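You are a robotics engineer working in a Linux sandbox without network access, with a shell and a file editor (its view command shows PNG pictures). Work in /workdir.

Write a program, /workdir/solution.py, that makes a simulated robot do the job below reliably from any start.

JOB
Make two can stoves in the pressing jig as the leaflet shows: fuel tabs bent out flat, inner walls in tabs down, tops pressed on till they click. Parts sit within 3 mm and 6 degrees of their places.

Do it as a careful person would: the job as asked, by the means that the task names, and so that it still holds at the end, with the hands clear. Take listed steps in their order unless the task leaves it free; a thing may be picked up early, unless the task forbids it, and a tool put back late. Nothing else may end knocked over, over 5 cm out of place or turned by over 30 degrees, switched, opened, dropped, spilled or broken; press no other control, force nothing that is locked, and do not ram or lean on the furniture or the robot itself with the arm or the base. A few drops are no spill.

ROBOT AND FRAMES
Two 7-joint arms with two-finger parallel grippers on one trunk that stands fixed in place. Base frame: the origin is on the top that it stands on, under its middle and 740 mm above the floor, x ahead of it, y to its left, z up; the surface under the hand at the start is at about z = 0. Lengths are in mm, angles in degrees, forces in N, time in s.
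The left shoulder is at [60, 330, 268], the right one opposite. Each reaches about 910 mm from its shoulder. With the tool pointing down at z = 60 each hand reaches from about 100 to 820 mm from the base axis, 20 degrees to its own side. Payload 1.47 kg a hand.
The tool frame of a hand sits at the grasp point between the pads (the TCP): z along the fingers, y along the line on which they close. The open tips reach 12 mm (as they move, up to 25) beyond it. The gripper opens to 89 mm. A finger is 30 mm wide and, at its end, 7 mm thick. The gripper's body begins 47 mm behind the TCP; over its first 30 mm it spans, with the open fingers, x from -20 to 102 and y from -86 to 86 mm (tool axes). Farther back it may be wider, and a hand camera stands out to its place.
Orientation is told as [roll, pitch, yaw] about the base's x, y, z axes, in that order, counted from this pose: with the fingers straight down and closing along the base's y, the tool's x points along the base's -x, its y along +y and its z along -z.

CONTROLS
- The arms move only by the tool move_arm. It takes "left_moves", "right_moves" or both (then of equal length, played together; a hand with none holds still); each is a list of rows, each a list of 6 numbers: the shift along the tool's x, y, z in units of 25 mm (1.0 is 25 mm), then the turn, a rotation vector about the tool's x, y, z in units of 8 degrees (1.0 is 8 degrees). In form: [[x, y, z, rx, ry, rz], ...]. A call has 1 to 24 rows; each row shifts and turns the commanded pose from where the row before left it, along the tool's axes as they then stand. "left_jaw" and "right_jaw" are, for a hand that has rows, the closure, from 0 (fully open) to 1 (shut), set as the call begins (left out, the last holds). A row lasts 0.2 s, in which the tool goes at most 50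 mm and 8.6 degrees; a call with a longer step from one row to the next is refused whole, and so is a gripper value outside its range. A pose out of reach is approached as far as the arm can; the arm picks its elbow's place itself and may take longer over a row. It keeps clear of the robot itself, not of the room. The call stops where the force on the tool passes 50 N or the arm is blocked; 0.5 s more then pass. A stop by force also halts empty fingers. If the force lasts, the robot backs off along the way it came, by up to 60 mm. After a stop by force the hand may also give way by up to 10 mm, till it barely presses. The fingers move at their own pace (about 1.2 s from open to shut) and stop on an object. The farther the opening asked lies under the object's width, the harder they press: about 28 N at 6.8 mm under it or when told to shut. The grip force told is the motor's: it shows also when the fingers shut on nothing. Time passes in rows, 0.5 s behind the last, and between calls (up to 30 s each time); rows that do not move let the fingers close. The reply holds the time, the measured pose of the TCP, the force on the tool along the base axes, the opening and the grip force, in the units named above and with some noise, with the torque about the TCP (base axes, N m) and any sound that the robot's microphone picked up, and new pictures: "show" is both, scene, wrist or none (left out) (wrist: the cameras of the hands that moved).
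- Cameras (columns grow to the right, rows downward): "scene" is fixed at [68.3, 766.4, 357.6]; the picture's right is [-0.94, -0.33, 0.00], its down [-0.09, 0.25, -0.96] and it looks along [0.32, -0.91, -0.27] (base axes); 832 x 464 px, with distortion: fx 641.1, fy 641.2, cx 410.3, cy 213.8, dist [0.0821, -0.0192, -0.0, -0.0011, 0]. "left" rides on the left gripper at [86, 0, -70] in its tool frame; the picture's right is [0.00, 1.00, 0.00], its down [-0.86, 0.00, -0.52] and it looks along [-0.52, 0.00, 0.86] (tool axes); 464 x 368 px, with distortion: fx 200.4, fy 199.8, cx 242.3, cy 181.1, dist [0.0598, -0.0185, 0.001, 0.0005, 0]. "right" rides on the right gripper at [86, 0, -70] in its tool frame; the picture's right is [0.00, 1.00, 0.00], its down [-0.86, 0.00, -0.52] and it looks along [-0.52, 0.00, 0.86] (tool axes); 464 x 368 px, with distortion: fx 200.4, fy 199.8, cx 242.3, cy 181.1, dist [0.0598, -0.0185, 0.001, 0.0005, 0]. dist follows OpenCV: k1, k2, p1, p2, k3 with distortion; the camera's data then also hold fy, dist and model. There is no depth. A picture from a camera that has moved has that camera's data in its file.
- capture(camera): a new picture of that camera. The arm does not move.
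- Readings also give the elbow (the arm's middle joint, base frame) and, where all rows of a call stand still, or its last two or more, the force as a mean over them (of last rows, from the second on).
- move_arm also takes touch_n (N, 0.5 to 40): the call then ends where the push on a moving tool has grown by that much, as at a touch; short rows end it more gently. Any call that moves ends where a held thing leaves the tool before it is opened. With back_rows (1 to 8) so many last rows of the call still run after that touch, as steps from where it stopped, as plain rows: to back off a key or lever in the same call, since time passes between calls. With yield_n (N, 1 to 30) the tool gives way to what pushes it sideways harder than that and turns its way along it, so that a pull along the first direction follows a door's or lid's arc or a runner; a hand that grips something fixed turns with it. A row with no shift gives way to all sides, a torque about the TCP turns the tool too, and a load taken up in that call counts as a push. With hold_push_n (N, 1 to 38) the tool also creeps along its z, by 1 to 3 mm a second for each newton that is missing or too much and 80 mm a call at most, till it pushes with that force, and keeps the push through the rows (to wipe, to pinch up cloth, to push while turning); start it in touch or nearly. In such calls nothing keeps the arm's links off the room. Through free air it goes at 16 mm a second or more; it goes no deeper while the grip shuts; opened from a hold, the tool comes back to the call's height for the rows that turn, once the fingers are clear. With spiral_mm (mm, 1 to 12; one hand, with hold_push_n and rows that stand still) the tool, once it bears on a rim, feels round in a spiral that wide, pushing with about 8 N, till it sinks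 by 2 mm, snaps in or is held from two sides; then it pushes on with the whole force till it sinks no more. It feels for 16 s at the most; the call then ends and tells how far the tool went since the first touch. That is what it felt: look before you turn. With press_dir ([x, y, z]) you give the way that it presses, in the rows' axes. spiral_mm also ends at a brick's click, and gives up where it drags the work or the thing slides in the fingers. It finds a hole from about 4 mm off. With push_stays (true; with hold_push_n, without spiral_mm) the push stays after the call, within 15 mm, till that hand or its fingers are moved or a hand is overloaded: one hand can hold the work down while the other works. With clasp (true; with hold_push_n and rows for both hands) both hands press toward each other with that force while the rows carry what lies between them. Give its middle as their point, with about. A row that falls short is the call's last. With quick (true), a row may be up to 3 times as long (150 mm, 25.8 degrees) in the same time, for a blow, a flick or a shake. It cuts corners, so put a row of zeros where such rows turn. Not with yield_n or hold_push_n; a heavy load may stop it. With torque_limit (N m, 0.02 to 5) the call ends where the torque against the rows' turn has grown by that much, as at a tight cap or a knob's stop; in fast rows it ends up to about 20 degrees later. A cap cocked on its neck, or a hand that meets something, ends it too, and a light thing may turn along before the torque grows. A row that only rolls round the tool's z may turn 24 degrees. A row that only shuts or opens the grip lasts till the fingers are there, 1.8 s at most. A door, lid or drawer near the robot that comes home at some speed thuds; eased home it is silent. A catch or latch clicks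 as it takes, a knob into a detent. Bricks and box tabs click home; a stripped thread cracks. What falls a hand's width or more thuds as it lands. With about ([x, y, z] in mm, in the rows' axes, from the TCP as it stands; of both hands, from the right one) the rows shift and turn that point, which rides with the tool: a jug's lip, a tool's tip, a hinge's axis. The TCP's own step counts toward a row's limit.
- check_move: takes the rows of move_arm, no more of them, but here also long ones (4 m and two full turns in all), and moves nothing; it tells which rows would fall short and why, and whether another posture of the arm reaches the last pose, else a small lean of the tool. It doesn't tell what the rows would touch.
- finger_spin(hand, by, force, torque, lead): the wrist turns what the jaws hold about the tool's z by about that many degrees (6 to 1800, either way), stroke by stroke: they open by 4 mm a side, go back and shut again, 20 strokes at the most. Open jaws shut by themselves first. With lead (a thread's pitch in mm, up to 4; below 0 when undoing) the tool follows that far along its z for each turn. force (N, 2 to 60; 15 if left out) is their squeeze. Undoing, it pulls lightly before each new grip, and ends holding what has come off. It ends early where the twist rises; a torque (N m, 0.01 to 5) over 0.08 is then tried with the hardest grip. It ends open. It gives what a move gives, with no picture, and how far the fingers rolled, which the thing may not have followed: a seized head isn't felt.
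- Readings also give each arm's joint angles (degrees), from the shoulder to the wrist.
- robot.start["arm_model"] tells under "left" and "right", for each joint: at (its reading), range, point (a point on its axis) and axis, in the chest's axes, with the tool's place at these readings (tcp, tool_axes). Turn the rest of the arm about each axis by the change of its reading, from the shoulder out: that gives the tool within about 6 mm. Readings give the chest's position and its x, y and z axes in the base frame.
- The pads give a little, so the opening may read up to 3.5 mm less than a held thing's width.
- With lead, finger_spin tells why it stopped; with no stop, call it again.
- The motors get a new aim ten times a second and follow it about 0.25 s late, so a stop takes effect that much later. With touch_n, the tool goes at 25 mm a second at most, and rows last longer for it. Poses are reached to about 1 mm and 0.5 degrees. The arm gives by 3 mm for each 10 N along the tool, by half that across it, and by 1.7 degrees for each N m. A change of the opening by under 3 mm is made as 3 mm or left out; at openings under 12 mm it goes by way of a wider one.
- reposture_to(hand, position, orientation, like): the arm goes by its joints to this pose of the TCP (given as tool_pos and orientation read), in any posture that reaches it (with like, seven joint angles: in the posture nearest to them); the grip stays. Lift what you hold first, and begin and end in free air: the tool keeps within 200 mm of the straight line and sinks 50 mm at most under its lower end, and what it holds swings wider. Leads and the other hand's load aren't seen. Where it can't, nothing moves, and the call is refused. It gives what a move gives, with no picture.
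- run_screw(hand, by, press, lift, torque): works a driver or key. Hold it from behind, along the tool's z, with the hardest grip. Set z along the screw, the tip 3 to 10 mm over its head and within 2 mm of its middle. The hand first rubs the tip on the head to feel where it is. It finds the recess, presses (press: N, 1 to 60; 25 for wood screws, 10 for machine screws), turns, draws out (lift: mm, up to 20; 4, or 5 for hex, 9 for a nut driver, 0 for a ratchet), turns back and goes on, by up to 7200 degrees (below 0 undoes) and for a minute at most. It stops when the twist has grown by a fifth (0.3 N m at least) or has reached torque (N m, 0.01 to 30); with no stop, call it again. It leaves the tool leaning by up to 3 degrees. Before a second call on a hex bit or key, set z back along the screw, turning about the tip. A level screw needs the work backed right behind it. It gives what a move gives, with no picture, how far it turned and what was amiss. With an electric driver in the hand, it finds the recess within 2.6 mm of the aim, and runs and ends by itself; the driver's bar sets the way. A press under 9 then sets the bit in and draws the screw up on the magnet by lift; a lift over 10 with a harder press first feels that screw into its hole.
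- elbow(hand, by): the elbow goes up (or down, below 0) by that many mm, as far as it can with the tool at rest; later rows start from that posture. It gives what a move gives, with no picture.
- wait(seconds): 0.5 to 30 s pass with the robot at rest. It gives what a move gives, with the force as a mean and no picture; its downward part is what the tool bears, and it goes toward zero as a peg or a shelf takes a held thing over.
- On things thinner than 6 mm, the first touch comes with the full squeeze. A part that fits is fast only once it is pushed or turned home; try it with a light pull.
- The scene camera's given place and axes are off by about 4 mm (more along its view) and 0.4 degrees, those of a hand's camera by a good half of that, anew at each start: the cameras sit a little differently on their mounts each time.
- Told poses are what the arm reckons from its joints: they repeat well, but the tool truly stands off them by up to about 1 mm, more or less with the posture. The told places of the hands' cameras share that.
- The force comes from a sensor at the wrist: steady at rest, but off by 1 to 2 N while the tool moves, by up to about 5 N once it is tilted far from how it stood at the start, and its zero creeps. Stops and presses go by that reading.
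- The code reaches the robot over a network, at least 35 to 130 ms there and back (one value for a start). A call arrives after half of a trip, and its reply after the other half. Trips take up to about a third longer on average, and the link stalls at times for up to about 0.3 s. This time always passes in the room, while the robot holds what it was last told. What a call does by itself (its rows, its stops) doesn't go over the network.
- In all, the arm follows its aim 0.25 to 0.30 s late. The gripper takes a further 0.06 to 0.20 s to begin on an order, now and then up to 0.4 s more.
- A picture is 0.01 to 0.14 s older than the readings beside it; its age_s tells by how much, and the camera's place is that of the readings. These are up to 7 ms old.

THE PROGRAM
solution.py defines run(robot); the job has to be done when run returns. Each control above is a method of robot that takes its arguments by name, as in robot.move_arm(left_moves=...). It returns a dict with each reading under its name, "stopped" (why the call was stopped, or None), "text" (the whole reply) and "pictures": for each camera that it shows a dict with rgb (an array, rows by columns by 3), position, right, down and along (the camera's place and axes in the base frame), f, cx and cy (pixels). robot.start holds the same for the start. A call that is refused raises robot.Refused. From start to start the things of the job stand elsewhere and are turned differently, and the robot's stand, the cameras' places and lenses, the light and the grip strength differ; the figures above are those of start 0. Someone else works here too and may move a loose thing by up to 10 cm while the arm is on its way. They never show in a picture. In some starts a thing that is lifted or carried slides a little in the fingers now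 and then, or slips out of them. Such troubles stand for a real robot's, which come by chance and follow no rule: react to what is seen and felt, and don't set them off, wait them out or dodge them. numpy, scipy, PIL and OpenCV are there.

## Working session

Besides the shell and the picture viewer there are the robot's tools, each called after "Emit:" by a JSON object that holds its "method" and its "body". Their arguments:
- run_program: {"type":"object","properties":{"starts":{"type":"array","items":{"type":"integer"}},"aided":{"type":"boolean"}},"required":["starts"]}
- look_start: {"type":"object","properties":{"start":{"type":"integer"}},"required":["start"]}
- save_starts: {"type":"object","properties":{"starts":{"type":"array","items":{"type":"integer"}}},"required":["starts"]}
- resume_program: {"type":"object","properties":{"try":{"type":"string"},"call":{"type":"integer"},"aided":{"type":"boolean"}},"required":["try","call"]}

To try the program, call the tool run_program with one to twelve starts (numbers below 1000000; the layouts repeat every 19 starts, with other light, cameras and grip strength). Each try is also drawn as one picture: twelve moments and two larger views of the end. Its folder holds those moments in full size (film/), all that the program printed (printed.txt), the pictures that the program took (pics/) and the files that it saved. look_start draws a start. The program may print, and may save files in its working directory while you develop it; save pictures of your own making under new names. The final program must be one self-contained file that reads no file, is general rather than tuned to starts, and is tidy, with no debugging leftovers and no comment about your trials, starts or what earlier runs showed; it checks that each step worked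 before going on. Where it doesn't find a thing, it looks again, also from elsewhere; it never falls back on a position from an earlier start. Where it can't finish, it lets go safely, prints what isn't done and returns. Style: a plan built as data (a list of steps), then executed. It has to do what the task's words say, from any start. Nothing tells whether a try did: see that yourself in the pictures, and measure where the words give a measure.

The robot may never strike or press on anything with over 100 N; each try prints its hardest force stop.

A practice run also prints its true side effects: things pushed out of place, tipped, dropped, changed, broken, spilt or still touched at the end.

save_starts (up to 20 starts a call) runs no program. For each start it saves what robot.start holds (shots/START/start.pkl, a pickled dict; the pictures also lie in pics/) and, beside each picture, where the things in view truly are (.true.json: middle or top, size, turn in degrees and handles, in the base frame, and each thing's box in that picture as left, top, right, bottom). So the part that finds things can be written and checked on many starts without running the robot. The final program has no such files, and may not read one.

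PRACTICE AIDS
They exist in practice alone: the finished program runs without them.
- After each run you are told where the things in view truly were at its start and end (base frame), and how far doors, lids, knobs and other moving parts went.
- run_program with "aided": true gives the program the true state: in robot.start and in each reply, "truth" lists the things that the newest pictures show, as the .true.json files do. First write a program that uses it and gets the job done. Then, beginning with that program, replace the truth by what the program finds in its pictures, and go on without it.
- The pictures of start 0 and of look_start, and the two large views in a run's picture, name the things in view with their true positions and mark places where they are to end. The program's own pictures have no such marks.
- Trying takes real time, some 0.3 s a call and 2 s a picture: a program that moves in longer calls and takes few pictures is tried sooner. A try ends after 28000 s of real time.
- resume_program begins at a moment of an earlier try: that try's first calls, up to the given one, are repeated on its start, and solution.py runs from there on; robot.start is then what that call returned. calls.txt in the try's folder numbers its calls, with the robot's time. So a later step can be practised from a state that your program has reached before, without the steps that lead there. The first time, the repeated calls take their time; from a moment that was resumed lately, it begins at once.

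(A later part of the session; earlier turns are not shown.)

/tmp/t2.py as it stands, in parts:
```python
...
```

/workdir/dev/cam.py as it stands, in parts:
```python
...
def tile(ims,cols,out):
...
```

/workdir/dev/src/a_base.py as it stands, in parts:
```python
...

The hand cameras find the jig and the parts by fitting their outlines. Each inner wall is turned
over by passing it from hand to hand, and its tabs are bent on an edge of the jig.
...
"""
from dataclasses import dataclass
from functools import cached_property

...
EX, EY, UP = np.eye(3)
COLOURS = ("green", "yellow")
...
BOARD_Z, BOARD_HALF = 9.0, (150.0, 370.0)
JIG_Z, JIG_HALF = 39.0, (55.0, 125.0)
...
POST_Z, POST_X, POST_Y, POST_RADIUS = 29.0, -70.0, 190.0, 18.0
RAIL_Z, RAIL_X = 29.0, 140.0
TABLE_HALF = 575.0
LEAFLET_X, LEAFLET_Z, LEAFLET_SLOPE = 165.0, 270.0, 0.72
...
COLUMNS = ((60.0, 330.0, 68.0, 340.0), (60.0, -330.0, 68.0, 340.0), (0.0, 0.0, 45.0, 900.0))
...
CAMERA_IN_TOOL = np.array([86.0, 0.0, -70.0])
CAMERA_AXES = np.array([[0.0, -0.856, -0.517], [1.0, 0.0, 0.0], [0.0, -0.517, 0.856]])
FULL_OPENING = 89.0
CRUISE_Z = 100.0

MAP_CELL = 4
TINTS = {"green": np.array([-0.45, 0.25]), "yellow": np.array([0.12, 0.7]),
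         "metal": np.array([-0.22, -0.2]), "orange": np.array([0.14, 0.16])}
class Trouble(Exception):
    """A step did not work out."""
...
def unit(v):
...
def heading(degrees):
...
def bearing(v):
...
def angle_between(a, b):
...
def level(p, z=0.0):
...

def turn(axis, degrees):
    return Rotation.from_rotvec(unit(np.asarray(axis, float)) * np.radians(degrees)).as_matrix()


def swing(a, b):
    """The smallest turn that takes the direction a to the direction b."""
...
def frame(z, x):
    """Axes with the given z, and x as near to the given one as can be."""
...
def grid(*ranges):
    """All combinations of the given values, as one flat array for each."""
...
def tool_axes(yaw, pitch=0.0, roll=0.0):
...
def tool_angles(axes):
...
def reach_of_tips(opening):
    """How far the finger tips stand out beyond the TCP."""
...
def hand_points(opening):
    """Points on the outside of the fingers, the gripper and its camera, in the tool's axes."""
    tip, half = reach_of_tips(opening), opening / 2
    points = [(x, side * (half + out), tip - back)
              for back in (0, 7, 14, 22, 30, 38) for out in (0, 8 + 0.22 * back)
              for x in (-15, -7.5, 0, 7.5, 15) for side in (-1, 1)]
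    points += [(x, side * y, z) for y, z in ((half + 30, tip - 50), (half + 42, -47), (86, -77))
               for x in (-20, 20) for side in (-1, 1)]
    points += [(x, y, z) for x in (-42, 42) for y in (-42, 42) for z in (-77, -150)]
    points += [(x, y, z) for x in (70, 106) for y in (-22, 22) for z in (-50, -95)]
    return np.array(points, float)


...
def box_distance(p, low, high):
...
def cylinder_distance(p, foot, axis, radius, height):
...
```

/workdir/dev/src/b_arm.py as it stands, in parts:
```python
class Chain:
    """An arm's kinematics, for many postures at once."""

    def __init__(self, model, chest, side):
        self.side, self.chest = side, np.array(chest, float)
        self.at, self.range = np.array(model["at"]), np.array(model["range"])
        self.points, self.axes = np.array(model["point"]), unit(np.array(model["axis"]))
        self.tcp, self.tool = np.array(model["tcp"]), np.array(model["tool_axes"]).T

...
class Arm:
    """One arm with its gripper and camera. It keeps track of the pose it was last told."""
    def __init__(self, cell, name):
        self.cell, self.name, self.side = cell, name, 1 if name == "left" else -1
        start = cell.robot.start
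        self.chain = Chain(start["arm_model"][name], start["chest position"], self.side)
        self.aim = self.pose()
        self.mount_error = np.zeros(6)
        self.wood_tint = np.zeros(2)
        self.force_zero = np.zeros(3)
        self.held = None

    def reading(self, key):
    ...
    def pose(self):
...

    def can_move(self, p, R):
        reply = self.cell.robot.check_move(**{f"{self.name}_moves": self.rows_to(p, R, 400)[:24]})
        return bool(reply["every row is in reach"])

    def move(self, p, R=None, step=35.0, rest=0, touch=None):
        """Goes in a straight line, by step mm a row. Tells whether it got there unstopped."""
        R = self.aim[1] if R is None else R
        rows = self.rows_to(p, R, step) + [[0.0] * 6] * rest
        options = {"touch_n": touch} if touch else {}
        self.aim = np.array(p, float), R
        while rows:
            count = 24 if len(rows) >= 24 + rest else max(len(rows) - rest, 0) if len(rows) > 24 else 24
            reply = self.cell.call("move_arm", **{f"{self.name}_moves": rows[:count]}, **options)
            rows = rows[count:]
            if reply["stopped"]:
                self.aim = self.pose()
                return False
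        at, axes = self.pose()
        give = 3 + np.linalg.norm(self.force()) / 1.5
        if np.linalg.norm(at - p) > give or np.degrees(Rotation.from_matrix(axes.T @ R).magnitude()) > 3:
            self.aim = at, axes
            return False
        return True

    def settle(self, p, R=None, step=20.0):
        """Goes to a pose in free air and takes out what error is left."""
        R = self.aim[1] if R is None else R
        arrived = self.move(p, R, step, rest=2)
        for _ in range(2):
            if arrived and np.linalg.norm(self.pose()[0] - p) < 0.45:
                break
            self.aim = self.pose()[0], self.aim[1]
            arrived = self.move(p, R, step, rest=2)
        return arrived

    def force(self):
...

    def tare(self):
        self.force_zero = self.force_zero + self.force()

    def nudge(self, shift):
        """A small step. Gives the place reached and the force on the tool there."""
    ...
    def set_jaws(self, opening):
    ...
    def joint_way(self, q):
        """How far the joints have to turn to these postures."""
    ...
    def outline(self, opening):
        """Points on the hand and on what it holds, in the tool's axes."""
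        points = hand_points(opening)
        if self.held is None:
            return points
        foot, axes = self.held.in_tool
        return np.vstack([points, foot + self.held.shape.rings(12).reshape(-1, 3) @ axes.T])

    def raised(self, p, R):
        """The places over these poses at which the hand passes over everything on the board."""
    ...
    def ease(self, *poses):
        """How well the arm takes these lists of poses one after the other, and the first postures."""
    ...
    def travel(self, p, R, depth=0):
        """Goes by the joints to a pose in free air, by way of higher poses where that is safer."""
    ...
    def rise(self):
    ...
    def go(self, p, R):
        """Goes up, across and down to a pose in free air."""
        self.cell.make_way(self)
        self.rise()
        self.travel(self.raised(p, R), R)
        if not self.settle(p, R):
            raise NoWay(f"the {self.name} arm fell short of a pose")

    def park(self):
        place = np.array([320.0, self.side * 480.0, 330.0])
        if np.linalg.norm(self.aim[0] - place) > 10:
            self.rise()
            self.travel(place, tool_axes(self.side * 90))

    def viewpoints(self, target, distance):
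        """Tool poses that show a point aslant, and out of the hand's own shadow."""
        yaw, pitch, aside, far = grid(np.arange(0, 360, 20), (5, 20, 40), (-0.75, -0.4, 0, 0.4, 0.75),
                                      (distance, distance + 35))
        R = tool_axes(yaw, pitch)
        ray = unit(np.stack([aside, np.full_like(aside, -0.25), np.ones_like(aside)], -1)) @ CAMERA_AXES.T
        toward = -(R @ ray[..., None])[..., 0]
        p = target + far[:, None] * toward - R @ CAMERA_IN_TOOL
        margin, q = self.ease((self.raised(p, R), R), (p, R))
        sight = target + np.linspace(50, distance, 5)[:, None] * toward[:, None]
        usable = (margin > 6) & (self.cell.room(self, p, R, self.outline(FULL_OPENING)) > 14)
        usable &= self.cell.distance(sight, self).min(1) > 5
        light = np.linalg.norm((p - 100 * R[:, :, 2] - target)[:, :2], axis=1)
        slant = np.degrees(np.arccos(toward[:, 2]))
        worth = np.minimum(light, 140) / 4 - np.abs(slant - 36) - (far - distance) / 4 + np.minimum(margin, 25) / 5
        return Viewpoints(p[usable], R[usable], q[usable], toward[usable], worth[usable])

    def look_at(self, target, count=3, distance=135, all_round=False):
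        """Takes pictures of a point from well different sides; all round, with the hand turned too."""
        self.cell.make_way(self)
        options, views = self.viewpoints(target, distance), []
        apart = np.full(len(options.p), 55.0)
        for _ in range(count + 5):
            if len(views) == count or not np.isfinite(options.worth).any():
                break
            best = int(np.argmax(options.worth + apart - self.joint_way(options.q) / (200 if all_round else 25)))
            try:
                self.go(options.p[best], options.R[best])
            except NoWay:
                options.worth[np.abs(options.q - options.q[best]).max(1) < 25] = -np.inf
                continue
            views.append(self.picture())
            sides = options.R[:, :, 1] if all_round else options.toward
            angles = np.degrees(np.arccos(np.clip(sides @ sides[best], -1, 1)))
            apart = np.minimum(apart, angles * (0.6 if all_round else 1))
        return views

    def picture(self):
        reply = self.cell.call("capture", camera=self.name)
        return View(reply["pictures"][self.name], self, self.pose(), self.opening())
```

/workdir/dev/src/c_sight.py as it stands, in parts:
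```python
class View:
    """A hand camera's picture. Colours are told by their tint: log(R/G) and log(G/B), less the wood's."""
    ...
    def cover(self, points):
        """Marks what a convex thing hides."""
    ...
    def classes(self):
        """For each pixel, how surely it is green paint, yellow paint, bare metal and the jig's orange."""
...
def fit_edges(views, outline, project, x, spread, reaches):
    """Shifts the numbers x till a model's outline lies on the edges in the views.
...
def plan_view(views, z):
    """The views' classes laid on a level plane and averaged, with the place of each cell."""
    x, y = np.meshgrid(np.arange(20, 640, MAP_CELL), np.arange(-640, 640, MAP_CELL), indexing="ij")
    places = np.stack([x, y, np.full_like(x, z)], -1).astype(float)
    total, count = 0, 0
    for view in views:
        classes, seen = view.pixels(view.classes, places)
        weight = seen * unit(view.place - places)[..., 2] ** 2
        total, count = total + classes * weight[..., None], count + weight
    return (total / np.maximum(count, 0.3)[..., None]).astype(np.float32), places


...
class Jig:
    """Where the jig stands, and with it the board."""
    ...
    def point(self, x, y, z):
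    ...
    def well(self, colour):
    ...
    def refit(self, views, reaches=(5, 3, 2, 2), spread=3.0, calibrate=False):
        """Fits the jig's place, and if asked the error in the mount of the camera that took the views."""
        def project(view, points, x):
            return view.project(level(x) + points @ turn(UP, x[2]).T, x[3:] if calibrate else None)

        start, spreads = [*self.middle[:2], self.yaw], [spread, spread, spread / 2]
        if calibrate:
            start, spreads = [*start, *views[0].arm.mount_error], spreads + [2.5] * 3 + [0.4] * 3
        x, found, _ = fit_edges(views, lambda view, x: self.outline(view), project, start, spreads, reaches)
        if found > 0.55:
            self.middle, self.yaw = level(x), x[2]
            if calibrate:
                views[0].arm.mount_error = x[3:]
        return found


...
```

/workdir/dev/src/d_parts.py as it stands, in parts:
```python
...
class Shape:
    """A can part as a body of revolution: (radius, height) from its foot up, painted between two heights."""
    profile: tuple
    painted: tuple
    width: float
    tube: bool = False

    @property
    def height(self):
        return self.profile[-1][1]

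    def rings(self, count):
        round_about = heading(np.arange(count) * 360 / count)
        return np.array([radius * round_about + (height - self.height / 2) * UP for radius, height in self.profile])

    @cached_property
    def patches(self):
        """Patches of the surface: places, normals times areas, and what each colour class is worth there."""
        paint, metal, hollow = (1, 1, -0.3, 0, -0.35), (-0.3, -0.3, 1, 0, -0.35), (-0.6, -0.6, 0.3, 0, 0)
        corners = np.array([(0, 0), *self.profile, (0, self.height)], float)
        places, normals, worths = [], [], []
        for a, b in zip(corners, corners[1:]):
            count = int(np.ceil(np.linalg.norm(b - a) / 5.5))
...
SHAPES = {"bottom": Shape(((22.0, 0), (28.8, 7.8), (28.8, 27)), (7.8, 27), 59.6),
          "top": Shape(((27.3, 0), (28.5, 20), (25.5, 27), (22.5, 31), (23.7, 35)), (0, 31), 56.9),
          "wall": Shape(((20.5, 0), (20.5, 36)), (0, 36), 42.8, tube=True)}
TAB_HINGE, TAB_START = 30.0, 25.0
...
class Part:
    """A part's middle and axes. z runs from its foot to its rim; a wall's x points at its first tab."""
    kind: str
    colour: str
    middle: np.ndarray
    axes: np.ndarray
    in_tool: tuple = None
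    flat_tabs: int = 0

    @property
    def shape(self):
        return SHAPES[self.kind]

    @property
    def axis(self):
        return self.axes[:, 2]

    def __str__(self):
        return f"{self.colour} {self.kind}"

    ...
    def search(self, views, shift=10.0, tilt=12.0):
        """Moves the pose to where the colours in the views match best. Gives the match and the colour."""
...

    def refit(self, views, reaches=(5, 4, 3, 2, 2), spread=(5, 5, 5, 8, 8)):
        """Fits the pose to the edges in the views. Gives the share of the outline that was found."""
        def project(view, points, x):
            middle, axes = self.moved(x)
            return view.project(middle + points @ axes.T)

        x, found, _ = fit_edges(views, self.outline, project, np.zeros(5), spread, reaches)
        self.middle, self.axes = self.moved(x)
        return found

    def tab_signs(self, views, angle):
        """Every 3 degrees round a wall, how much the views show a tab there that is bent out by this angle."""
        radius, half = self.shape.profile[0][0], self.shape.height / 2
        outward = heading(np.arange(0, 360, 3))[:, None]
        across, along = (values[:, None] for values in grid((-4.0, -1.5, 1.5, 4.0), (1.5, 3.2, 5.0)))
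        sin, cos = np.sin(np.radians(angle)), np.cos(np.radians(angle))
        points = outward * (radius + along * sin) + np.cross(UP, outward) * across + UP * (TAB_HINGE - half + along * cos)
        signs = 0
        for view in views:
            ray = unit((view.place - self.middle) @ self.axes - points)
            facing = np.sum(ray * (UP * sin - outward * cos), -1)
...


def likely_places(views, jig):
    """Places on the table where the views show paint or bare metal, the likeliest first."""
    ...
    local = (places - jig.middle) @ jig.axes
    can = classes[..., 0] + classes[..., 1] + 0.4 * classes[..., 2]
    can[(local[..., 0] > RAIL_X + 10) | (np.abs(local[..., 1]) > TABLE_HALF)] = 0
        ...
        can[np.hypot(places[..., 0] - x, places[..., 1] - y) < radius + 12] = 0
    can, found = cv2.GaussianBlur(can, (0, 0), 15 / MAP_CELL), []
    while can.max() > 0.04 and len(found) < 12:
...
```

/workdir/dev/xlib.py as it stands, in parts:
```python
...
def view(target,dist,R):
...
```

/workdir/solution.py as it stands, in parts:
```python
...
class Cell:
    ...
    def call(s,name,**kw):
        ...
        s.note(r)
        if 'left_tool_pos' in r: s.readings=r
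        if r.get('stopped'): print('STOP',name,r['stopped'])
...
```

View /workdir/pics/t.png

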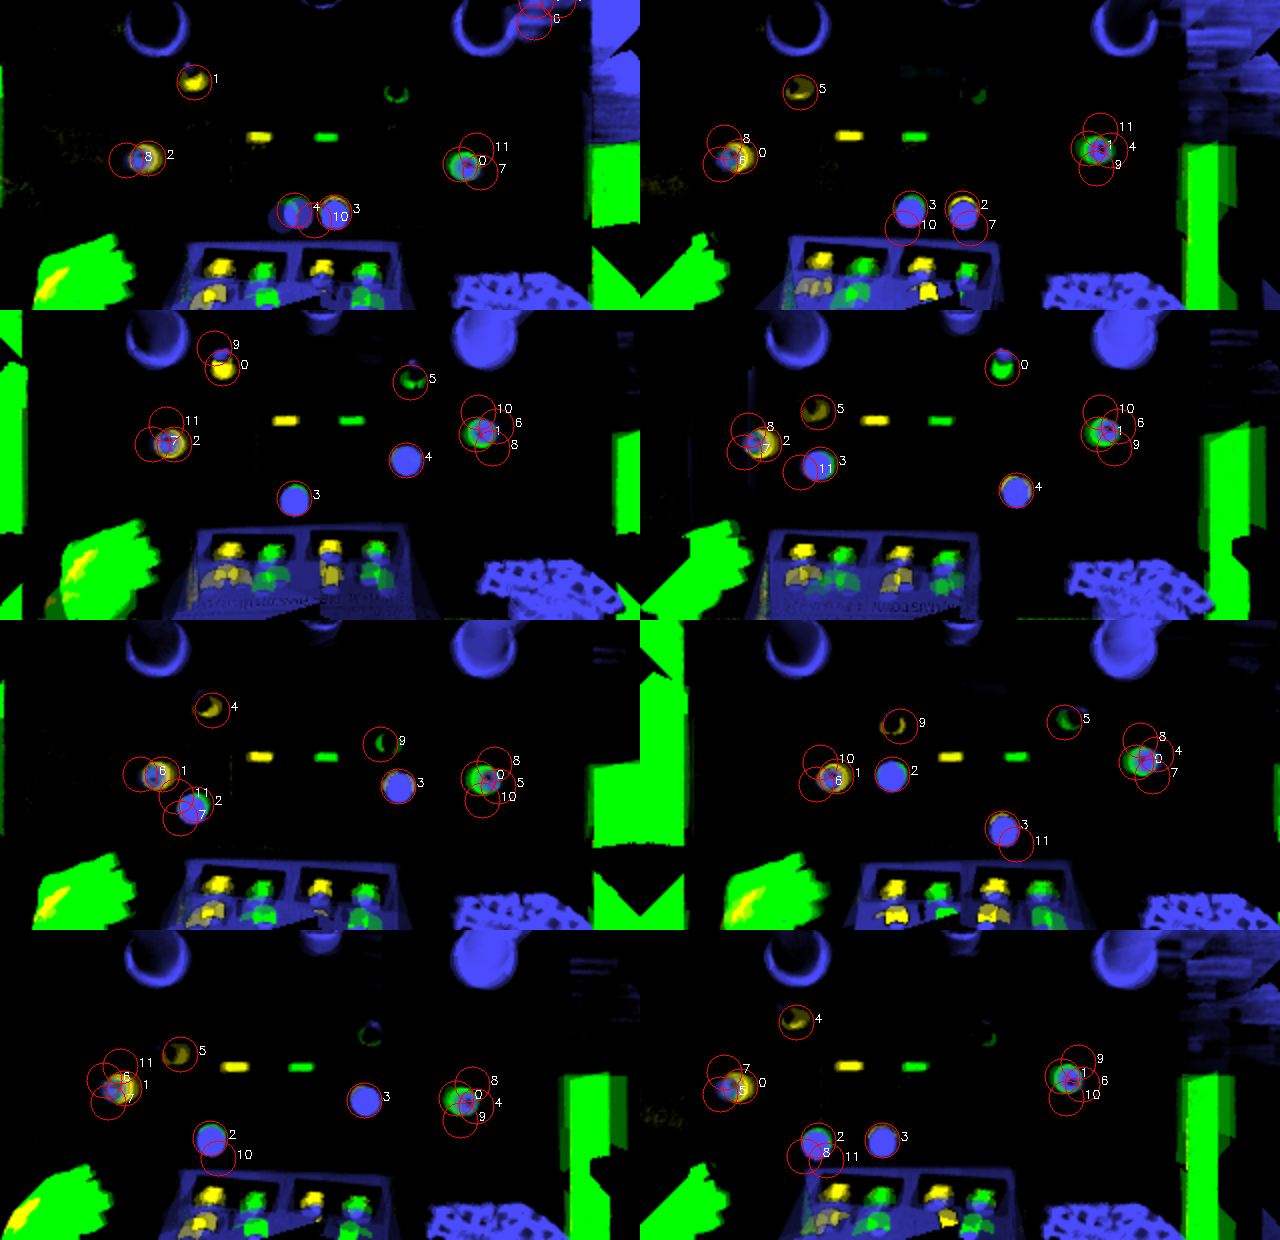

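```bash
cd /workdir/dev && python3 - <<'E'
s=open('src/d_parts.py').read()
old=s[s.index("    can, found = cv2.GaussianBlur"):]
s=s.replace(old,'''    found = []
    while len(found) < 12:
        smooth = cv2.GaussianBlur(can, (0, 0), 16 / MAP_CELL)
        if smooth.max() < 0.025:
            break
        found.append(places.reshape(-1, 3)[smooth.argmax()])
        can[np.linalg.norm(places - found[-1], axis=-1) < 46] = 0
    return found
''')
s=s.replace("0.4 * classes[..., 2]","0.4 * classes[..., 2] * (places[..., 0] > 140)")
open('src/d_parts.py','w').write(s)
s=open('src/c_sight.py').read()
s=s.replace('''        weight = seen * unit(view.place - places)[..., 2] ** 2
''','''        weight = seen * (unit(view.place - places)[..., 2] > 0.6)
''').replace("np.maximum(count, 0.3)","np.maximum(count, 1)")
open('src/c_sight.py','w').write(s)
E
python3 /tmp/t4.py
```

```text
0 gt:9/0.50 yt:11/0.48 yw:15/0.47 yb:1/0.36 gb:11/0.34 gw:15/0.11
2 yt:15/0.56 gt:18/0.48 yb:4/0.37 gb:4/0.37 yw:14/0.25 gw:19/0.10 --:177/0.04 gt:30/0.20
5 yw:11/0.59 gt:10/0.50 yt:13/0.45 gb:2/0.36 yb:1/0.36 gw:15/0.24
10 yt:13/0.55 gt:13/0.55 gw:15/0.54 gb:9/0.39 yb:1/0.37 yw:14/0.21 --:118/0.04
11 gt:13/0.61 yt:14/0.48 gb:10/0.41 yb:1/0.37 yw:18/0.23 gw:15/0.14
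12 gt:12/0.54 yt:8/0.43 gb:3/0.37 yb:2/0.35 gw:17/0.20 yw:15/0.11
13 yt:13/0.58 gt:14/0.57 gb:2/0.37 yb:2/0.35 yw:15/0.21 gw:12/0.05
16 yt:15/0.57 gt:10/0.46 gb:2/0.38 yb:1/0.35 yw:16/0.25 gw:18/0.06 --:171/0.03
```

```bash
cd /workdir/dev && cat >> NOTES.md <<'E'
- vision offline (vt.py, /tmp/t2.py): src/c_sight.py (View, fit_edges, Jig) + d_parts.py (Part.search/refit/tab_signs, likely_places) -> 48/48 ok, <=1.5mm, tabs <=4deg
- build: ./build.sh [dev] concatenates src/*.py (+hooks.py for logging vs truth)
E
python3 - <<'E'
s=open('src/b_arm.py').read()
s=s.replace('''        foot, axes = self.held.in_tool
        return np.vstack([points, foot + self.held.shape.rings(12).reshape(-1, 3) @ axes.T])
''','''        middle, axes = self.held.in_tool
        return np.vstack([points, middle + self.held.shape.rings(12).reshape(-1, 3) @ axes.T])

    def pose_for(self, middle, axes):
        """The tool pose that gives the held part this pose."""
        R = axes @ self.held.in_tool[1].T
        return middle - R @ self.held.in_tool[0], R

    def take_hold(self, part):
        """Shuts the fingers on a part, which they centre and square up."""
        p, R = self.pose()
        opening = self.set_jaws(part.shape.width - SQUEEZE)
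        if abs(opening - part.shape.width) > 3.5:
            self.set_jaws(part.shape.width + 14)
            raise Trouble(f"the fingers shut to {opening:.0f} mm, not on the {part}")
        axes = R.T @ part.axes
        self.held, part.in_tool = part, ((part.middle - p) @ R * [1, 0, 1], swing(axes[:, 2], axes[:, 2] * [1, 0, 1]) @ axes)
        part.fresh = False

    def let_go(self, gap=14.0):
        part, self.held = self.held, None
        self.set_jaws(part.shape.width + gap)

    def follow_hold(self):
        """Moves the held part along with the tool, and notices when it is gone."""
        part, (p, R) = self.held, self.pose()
        part.middle, part.axes = p + R @ part.in_tool[0], R @ part.in_tool[1]
        if self.opening() < part.shape.width - 6:
            self.held, self.aim, part.lost = None, (p, R), True
            raise Trouble(f"the {part} slipped out of the fingers")

    def feel_down(self, lowest, force, step=0.8):
        """Lowers the tool to a height, giving way sideways. Tells whether this force stopped it earlier."""
        for _ in range(int((self.pose()[0][2] - lowest + force) / step) + 8):
            felt = self.force()
            if felt[2] >= force or self.pose()[0][2] <= lowest:
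                break
            self.nudge(give_way(felt) - step * UP)
        return self.force()[2] >= force
''')
s=s.replace('''class Chain:''','''def give_way(force):
    """The level shift that takes a sideways force off the tool."""
    return unit(level(force)) * np.clip((np.linalg.norm(force[:2]) - 0.5) * 0.4, 0, 1.2)


class Chain:''')
old=s[s.index("    def can_move"):s.index("    def move(")]
s=s.replace(old,'')
s=s.replace('''    def tare(self):
        self.force_zero''','''    def tare(self):
        if f"{self.name}_mean force" not in self.cell.readings:
            self.move(self.aim[0], rest=2)
        self.force_zero''')
old=s[s.index("    def viewpoints(self"):s.index("        R = tool_axes(yaw, pitch)")]
s=s.replace(old,'''    def viewpoints(self, target, distance, asides=(-0.75, -0.4, 0, 0.4, 0.75)):
        """Tool poses that show a point aslant, and out of the hand's own shadow."""
        yaw, pitch, aside, far = grid(np.arange(0, 360, 20), (5, 20, 40), asides, (distance, distance + 35))
''')
s=s.replace('''        options, views = self.viewpoints(target, distance), []
        apart = np.full(len(options.p), 55.0)''','''        if self.opening() < FULL_OPENING - 5:
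            self.rise()
            self.set_jaws(FULL_OPENING)
        options = self.viewpoints(target, distance, (0,)) if all_round else self.viewpoints(target, distance)
        apart, views = np.full(len(options.p), 55.0), []''')
s=s.replace('''            best = int(np.argmax(options.worth + apart - self.joint_way(options.q) / (200 if all_round else 25)))''','''            best = int(np.argmax(options.worth + apart - self.joint_way(options.q) / (200 if all_round else 25)))''')
s=s.replace('''        return View(reply["pictures"][self.name], self, self.pose(), self.opening())''','''        return View(reply["pictures"][self.name], self, self.pose(), self.opening())''')
s=s.replace('''    def settle(self, p, R=None, step=20.0):
        """Goes to a pose in free air and takes out what error is left."""
        R = self.aim[1] if R is None else R
        arrived = self.move(p, R, step, rest=2)
        for _ in range(2):
            if arrived and np.linalg.norm(self.pose()[0] - p) < 0.45:
                break
            self.aim = self.pose()[0], self.aim[1]
            arrived = self.move(p, R, step, rest=2)
        return arrived
''','''    def settle(self, p, R=None, touch=None):
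        """Goes to a pose in free air and takes out what error is left."""
        R = self.aim[1] if R is None else R
        if not self.move(p, R, 15.0, 2, touch) and touch:
            return False
        for _ in range(2):
            if np.linalg.norm(self.pose()[0] - p) > 0.45:
                self.aim = self.pose()[0], self.aim[1]
                self.move(p, R, 15.0, 2)
        return np.linalg.norm(self.pose()[0] - p) < 2
''')
s=s.replace('''        self.travel(self.raised(p, R), R)
        if not self.settle(p, R):''','''        self.travel(self.raised(p, R), R)
        if not self.move(p, R, rest=2):''')
open('src/b_arm.py','w').write(s)
s=open('src/a_base.py').read()
s=s.replace("FULL_OPENING = 89.0\n","FULL_OPENING, SQUEEZE = 89.0, 15.0\n")
s=s.replace("from dataclasses import dataclass\n","from dataclasses import dataclass, replace\n")
s=s.replace("RAIL_Z, RAIL_X = 29.0, 140.0","RAIL_Z, RAIL_X = 29.0, 142.0")
s=s.replace("for y in (-42, 42) for z in (-77, -150)]","for y in (-42, 42) for z in (-77, -150, -260)]")
s=s.replace('''def turn(axis, degrees):
    return Rotation.from_rotvec(unit(np.asarray(axis, float)) * np.radians(degrees)).as_matrix()
''','''def turn(axis, degrees):
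    return Rotation.from_rotvec(unit(np.asarray(axis, float)) * np.radians(degrees)[..., None]).as_matrix()
''')
open('src/a_base.py','w').write(s)
s=open('src/d_parts.py').read()
s=s.replace('''    flat_tabs: int = 0
''','''    flat_tabs: int = 0
    fresh: bool = False
    lost: bool = False
''')
s=s.replace('''    def __str__(self):''','''    @property
    def upper_axis(self):
        return self.axis if self.axis[2] > 0 else -self.axis

    def tab(self, number):
        return self.axes @ heading(120.0 * number)

    def __str__(self):''')
s=s.replace('''    def refit(self, views, reaches=(5, 4, 3, 2, 2), spread=(5, 5, 5, 8, 8)):
        """Fits the pose to the edges in the views. Gives the share of the outline that was found."""
''','''    def refit(self, views, reaches=(5, 4, 3, 2, 2), spread=(5, 5, 5, 8, 8), above=-np.inf):
        """Fits the pose to the edges above a height. Gives the share of the outline that was found."""
        def outline(view, x):
            edges = self.outline(view, x)
            return [column[self.middle[2] + edges[0] @ self.axes[2] > above] for column in edges]

''')
s=s.replace("fit_edges(views, self.outline, project, np.zeros(5)","fit_edges(views, outline, project, np.zeros(5)")
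s=s.replace('''    def tab_signs(self''','''    def stand_straight(self, views, above=-np.inf):
        """Takes a part that hardly leans to stand on a level face."""
        if angle_between(self.upper_axis, UP) < 5:
            self.axes = swing(self.upper_axis, UP) @ self.axes
            self.refit(views, (2, 2), (2, 2, 2, 0.01, 0.01), above)

    def find_tabs(self, views, expected=None):
        """Turns a wall's axes to its tabs, near to the expected axes if there are any."""
        options, worths = [], []
        for flip in (0, 180):
            wall = replace(self, axes=self.axes @ turn(EX, flip))
            signs = [wall.tab_signs(views, angle) for angle in (TAB_START, 90)]
            worths.append(sum(np.roll(signs[k < self.flat_tabs], -40 * k) for k in range(3)))
            options.append(wall.axes @ turn(UP, np.arange(0, 360, 3)))
        options, worths = np.vstack(options), np.concatenate(worths)
        if expected is not None:
            worths -= (np.degrees(Rotation.from_matrix(expected.T @ options).magnitude()) / 30) ** 2
        self.axes = options[worths.argmax()]

    def tab_signs(self''')
open('src/d_parts.py','w').write(s)
E
cat > src/e_cell.py <<'E'
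class Cell:
    """The robot, and what it knows of the jig and the parts."""

    def __init__(self, robot):
        self.robot, self.readings = robot, robot.start
        self.arms = [Arm(self, "left"), Arm(self, "right")]
        self.jig, self.parts = None, {}
        self.clicks = self.surveys = 0
        self.random = np.random.default_rng(0)

    def call(self, control, **arguments):
        reply = getattr(self.robot, control)(**arguments)
        if "left_tool_pos" in reply:
            self.readings = reply
        self.clicks += any(sound in str(reply.get("heard")) for sound in ("snap", "click"))
        for arm in self.arms:
            if arm.held:
                arm.follow_hold()
        return reply

    def other(self, arm):
        return self.arms[arm is self.arms[0]]

    def make_way(self, arm):
        if not self.other(arm).held:
            self.other(arm).park()

    def distance(self, points, arm=None, without=None):
        """How far points are from everything known, save the given arm and part."""
        gaps = [cylinder_distance(points, np.array([x, y, 0]), UP, radius, height) for x, y, radius, height in COLUMNS]
        if arm:
            p, R = self.other(arm).pose()
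            gaps.append(cylinder_distance(points, p + 25 * R[:, 2], -R[:, 2], 105, 300))
        held = [hand.held for hand in self.arms]
        gaps += [part.distance(points) for part in self.parts.values() if not (part is without or part in held or part.lost)]
        if self.jig is None:
            return np.minimum(np.min(gaps, 0), points[..., 2] - 60)
        local = (points - self.jig.middle) @ self.jig.axes
        gaps += [points[..., 2], box_distance(local, [*np.negative(BOARD_HALF), -9], [*BOARD_HALF, BOARD_Z]),
                 box_distance(local, [*np.negative(JIG_HALF), -9], [*JIG_HALF, JIG_Z]),
                 box_distance(local, [RAIL_X, -BOARD_HALF[1], -9], [*BOARD_HALF, RAIL_Z]),
                 np.maximum((LEAFLET_X + LEAFLET_SLOPE * local[..., 2] - local[..., 0]) / np.hypot(1, LEAFLET_SLOPE),
                            local[..., 2] - LEAFLET_Z)]
        gaps += [cylinder_distance(local, np.array([POST_X, y, 0]), UP, POST_RADIUS, POST_Z) for y in (-POST_Y, POST_Y)]
        return np.min(gaps, 0)

    def room(self, arm, p, R, outline, without=None):
        """How much room a hand with this outline has in each of these poses."""
        return self.distance(p[:, None] + outline @ np.swapaxes(R, 1, 2), arm, without).min(1)

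    def free_spot(self, part):
        """A place on the board with room all round, away from the middle of the jig's long edges."""
        x, y = grid(np.arange(-110, 111, 10), np.arange(-330, 331, 10))
        spots = self.jig.point(x, y, BOARD_Z)
        ring = np.vstack([radius * heading(np.arange(0, 360, 30)) for radius in (0, 25, 50, 62)]) + 18 * UP
        blocked = np.maximum(17 - self.distance(spots[:, None] + ring, without=part), 0).sum(1)
        cost = blocked + np.abs(spots[:, 1]) / 25 + np.maximum(310 - spots[:, 0], 0) / 4 + 100 * (np.abs(y) < 150)
        return spots[np.argmin(cost + np.linalg.norm(spots - part.middle, axis=1) / 100)]

    def survey(self):
        """Pictures of the whole table from above, from other places than the last time."""
        views = []
        for arm in self.arms:
            own = []
            for x, y in SURVEY_PLACES[self.surveys % 2]:
                R = tool_axes(90 * arm.side, 15)
                arm.go(np.array([x, y * arm.side, 340]) - R @ CAMERA_IN_TOOL, R)
                own.append(arm.picture())
            if not arm.wood_tint.any():
                arm.wood_tint = np.median(np.vstack([view.tint[view.clear > 0] for view in own]), 0)
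            views += own
        self.surveys += 1
        return views

    def close_ups(self, place, count=3):
        """Pictures of a place from the hand that gets at it best, or else from the other one."""
        def fitness(arm):
            return min(len(arm.viewpoints(place, 135).p), 70) + arm.side * place[1] / 10 + 30 * (not arm.parked())

        views = []
        for arm in sorted(self.arms, key=fitness, reverse=True):
            if len(views) < 2:
                views += arm.look_at(place, count - len(views))
        if len(views) < 2:
            raise Trouble("no camera gets a good view of a place")
        return views

    def recognise(self, place):
        """Looks closely at a place, and notes the part that is there, if any."""
        views = self.close_ups(place)
        for attitudes in ([UP], [-UP, *heading(np.arange(0, 360, 60))]):
            guesses = [Part(kind, None, place, frame(axis, EX + 0.3 * EY)) for kind in SHAPES for axis in attitudes]
            matches = [guess.search(views) for guess in guesses]
            best = int(np.argmax([score for score, _ in matches]))
            seen = replace(guesses[best], colour=matches[best][1], fresh=True)
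            if matches[best][0] > LEAST_MATCH and seen.refit(views) > LEAST_OUTLINE:
                part = self.parts.setdefault((seen.colour, seen.kind), seen)
                part.middle, part.axes, part.lost = seen.middle, seen.axes, False
                part.stand_straight(views)
                if part.shape.tube:
                    part.find_tabs(views)
                return part
        return None

    def take_stock(self, wanted, views=None):
        """Searches the table until the wanted parts are found."""
        def missing():
            return [key for key in wanted if key not in self.parts or self.parts[key].lost]

        for thorough in (False, False, True):
            if not missing():
                return
            for place in likely_places(views or self.survey(), self.jig):
                known = any(not part.lost and np.linalg.norm((part.middle - place)[:2]) < 34 for part in self.parts.values())
                if missing() and (thorough or not known):
                    self.recognise(place)
            views = None
        if missing():
            raise Trouble("not found: " + ", ".join(" ".join(key) for key in missing()))

    def measure(self, part, above=-np.inf):
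        """Measures a part where it is expected. Gives the views, or None if it is not there."""
        views = self.close_ups(part.middle + 8 * UP)
        self.jig.refit(views)
        seen = replace(part)
        score, colour = seen.search(views, 4, 5) if above < 0 else (np.inf, part.colour)
        if score < LEAST_MATCH or colour != part.colour or seen.refit(views, above=above) < LEAST_OUTLINE:
            return None
        if above < 0:
            seen.stand_straight(views)
            if seen.shape.tube:
                seen.find_tabs(views, part.axes)
        part.middle, part.axes, part.fresh = seen.middle, seen.axes, True
        return views

    def find(self, colour, kind):
        """A part with its present pose, wherever it has got to."""
        part = self.parts[colour, kind]
        if not part.lost and not part.fresh and not self.measure(part):
            part.lost = True
        self.take_stock([(colour, kind)])
        part.fresh = False
        return part


E
cat > src/f_moves.py <<'E'
@dataclass
class Grips:
    """Tool poses to take a part in, each with the opening to come in with and a worth."""
    p: np.ndarray
    R: np.ndarray
    opening: np.ndarray
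    worth: np.ndarray
    approach: np.ndarray


def grips_from_above(part, depths, closing=None):
    """Grips along the part's axis, with the tips so far below its upper end, closing any way or the given one."""
    up = part.upper_axis
    spin, depth, gap = grid(np.arange(0, 360, 15) if closing is None else (0, 180), depths, (14, 9, 6))
    R = turn(up, spin) @ frame(-up, EX if closing is None else np.cross(closing, up))
    p = part.middle + (part.shape.height / 2 - depth + reach_of_tips(part.shape.width))[:, None] * up
    return Grips(p, R, part.shape.width + gap, gap - 1.5 * np.abs(depth - depths[0]), up)


def grips_past_tabs(wall):
    """Leaning grips on a wall with its tabs up. The pads' edges pass under two of the tabs."""
    tab, lean, flip, length, opening = grid(range(3), (30, 20, 40), (0, 180), (14, 10), (64, 56))
    R = wall.axes @ tool_axes(120 * tab, lean)
    p = (wall.middle + (TAB_HINGE + 2 - wall.shape.height / 2) * wall.axis - 15 * R[:, :, 0]
         + (length - reach_of_tips(wall.shape.width))[:, None] * R[:, :, 2])
    worth = length + opening / 2 - np.abs(lean - 30) / 2 - flip / 60
    return Grips(p, R @ turn(UP, flip), opening, worth, wall.axis)


def pick_up(cell, part, grips, later=None):
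    """Takes a part in the best grip, by either hand. later(arm, p, R) adds how well grips suit what follows."""
    options = []
    for arm in cell.arms:
        before = grips.p + APPROACH * grips.approach
        margin, q = arm.ease((arm.raised(before, grips.R), grips.R), (before, grips.R), (grips.p, grips.R))
        room = np.zeros(len(margin))
        for opening in np.unique(grips.opening):
            some = grips.opening == opening
            outline = np.vstack([hand_points(opening), hand_points(part.shape.width)])
            room[some] = np.min([cell.room(None, grips.p[some] + back * grips.approach, grips.R[some], outline, part)
                                 for back in (0, 15, 30, APPROACH)], 0)
        worth = (grips.worth + 4 * np.minimum(room, 8) + np.minimum(margin, 30) / 3 - arm.joint_way(q) / 60
                 + arm.side * part.middle[1] / 25 + 5 * (not arm.parked()) + 2 * cell.random.random(len(room)))
        if later:
            worth += later(arm, grips.p, grips.R)
        options += [(worth[i], arm, i) for i in np.flatnonzero((margin > 3) & (room > 0.5) & np.isfinite(worth))]
    for _, arm, i in sorted(options, key=lambda option: -option[0])[:12]:
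        try:
            arm.go(grips.p[i] + APPROACH * grips.approach, grips.R[i])
        except NoWay:
            continue
        check_still_there(arm, part)
        arm.set_jaws(grips.opening[i])
        if not arm.settle(grips.p[i], touch=5):
            raise Trouble(f"the fingers met something on their way to the {part}")
        arm.take_hold(part)
        arm.move(arm.aim[0] + APPROACH * grips.approach, step=15, rest=2)
        check_in_hand(arm)
        return arm
    raise Trouble(f"no hand gets at the {part}")


def check_still_there(arm, part):
    seen = replace(part)
    found = seen.refit([arm.picture()], (5, 3, 2), (3, 3, 0.5, 0.5, 0.5))
    if found < 0.25 or np.linalg.norm(seen.middle - part.middle) > 4:
        raise Trouble(f"the {part} is no longer where it was")


def check_in_hand(arm):
    pass


def carry_over(cell, arm, middle, axis, height):
    """Brings the held part to a height over a pose, turned about its axis as suits the arm best."""
    part = arm.held
    axes = turn(axis, np.arange(0, 360, 15)) @ swing(part.axis, axis) @ part.axes
    p, R = arm.pose_for(middle, axes)
    margin, q = arm.ease((arm.raised(p + height * UP, R), R), (p, R))
    room = np.min([cell.room(arm, p, R, hand_points(part.shape.width + gap), None) for gap in (0, 14)], 0)
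    worth = np.minimum(margin, 35) + 2 * np.minimum(room, 20) - arm.joint_way(q) / 15
    for i in np.argsort(-worth)[:8]:
        if margin[i] > 3:
            try:
                return arm.go(p[i] + height * UP, R[i])
            except NoWay:
                continue
    raise Trouble(f"the {arm.name} arm cannot bring the {part} to its place")


def hold_over(arm, middle):
    """Moves the held part's middle to a place in free air, and takes the force there as zero."""
    if not arm.settle(middle - arm.aim[1] @ arm.held.in_tool[0]):
        raise Trouble(f"the {arm.held} cannot be brought to its place")
    arm.tare()


def lower_part(arm, z, force, step=0.8):
    """Lowers the held part's middle to a height. Tells whether this force stopped it earlier."""
    return arm.feel_down(z + arm.pose()[0][2] - arm.held.middle[2], force, step)


def release(arm):
    arm.aim = arm.pose()[0], arm.aim[1]
    arm.let_go()
    arm.move(arm.aim[0] + APPROACH * UP, step=15)


def set_down(cell, arm, axis):
    """Stands the held part on a free spot of the board, with its axis up or down."""
    part = arm.held
    middle = cell.free_spot(part) + part.shape.height / 2 * UP
    carry_over(cell, arm, middle, axis, 25)
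    hold_over(arm, middle + 5 * UP)
    if not lower_part(arm, middle[2] - 6, 2.0, 1.0):
        raise Trouble(f"the {part} did not meet the board")
    release(arm)


def hand_over(cell, giver, depth):
    """The other hand takes the part by its far end, with its fingers across the giver's."""
    part, taker = giver.held, cell.other(giver)
    far = -part.axis if part.axis @ giver.aim[1][:, 2] < 0 else part.axis
    x, y, z, slope, spin, flip = grid((340, 390), (-40, 40), (210, 260, 310), (-25, 0, 25), np.arange(0, 360, 30), (-1, 1))
    middle = np.stack([x, y, z], -1).astype(float)
    toward = turn(EX, slope) @ (EY * taker.side)
    start = frame(far, giver.aim[1][:, 1])
    give_p, give_R = giver.pose_for(middle, frame(toward, EX) @ turn(UP, spin) @ start.T @ part.axes)
    take_R = frame(-toward, give_R[:, :, 1] * flip[:, None])
    take_p = middle + (part.shape.height / 2 - depth + reach_of_tips(part.shape.width)) * toward
    back = APPROACH * toward
    margin = np.minimum(giver.ease((give_p, give_R), (give_p - back, give_R))[0],
                        taker.ease((take_p + back, take_R), (take_p, take_R))[0])
    room = np.minimum(*(cell.room(None, p, R, hand_points(66)) for p, R in ((give_p, give_R), (take_p, take_R))))
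    worth = np.minimum(margin, 35) + np.minimum(room - 50, 0) - z / 15 + 3 * cell.random.random(len(z))
    giver.rise()
    for i in np.argsort(-worth)[:10]:
        try:
            taker.park()
            giver.travel(give_p[i], give_R[i])
            taker.travel(take_p[i] + back[i], take_R[i])
        except NoWay:
            continue
        taker.set_jaws(part.shape.width + 24)
        if not taker.settle(take_p[i], touch=5):
            taker.move(take_p[i] + back[i])
            raise Trouble(f"the {part} was not where the other hand reached for it")
        in_giver, giver.held = part.in_tool, None
        try:
            taker.take_hold(part)
        except Trouble:
            giver.held, part.in_tool = part, in_giver
            taker.move(take_p[i] + back[i])
            raise
        giver.set_jaws(part.shape.width + 24)
        giver.move(give_p[i] - back[i], step=15)
        giver.park()
        return taker
    raise Trouble(f"the hands cannot meet to turn the {part} over")


def stand(cell, colour, kind, axis):
    """Finds a part, and sees to it that it stands with its axis up or down as given."""
    part = cell.find(colour, kind)
    if angle_between(part.axis, axis) > 150:
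        giver = pick_up(cell, part, grips_past_tabs(part) if part.shape.tube else grips_from_above(part, (10,)))
        set_down(cell, hand_over(cell, giver, BENDING_DEPTH if part.shape.tube else 10), axis)
        part = cell.find(colour, kind)
    if angle_between(part.axis, axis) > 30:
        raise Trouble(f"the {part} does not stand the right way up")
    return part


@dataclass
class Edge:
    """The middle of one of the jig's long edges, where a tab is bent."""
    point: np.ndarray
    inward: np.ndarray

    @classmethod
    def of(cls, jig, side):
        return cls(jig.point(side * JIG_HALF[0], 0, JIG_Z), -side * jig.axes[:, 0])

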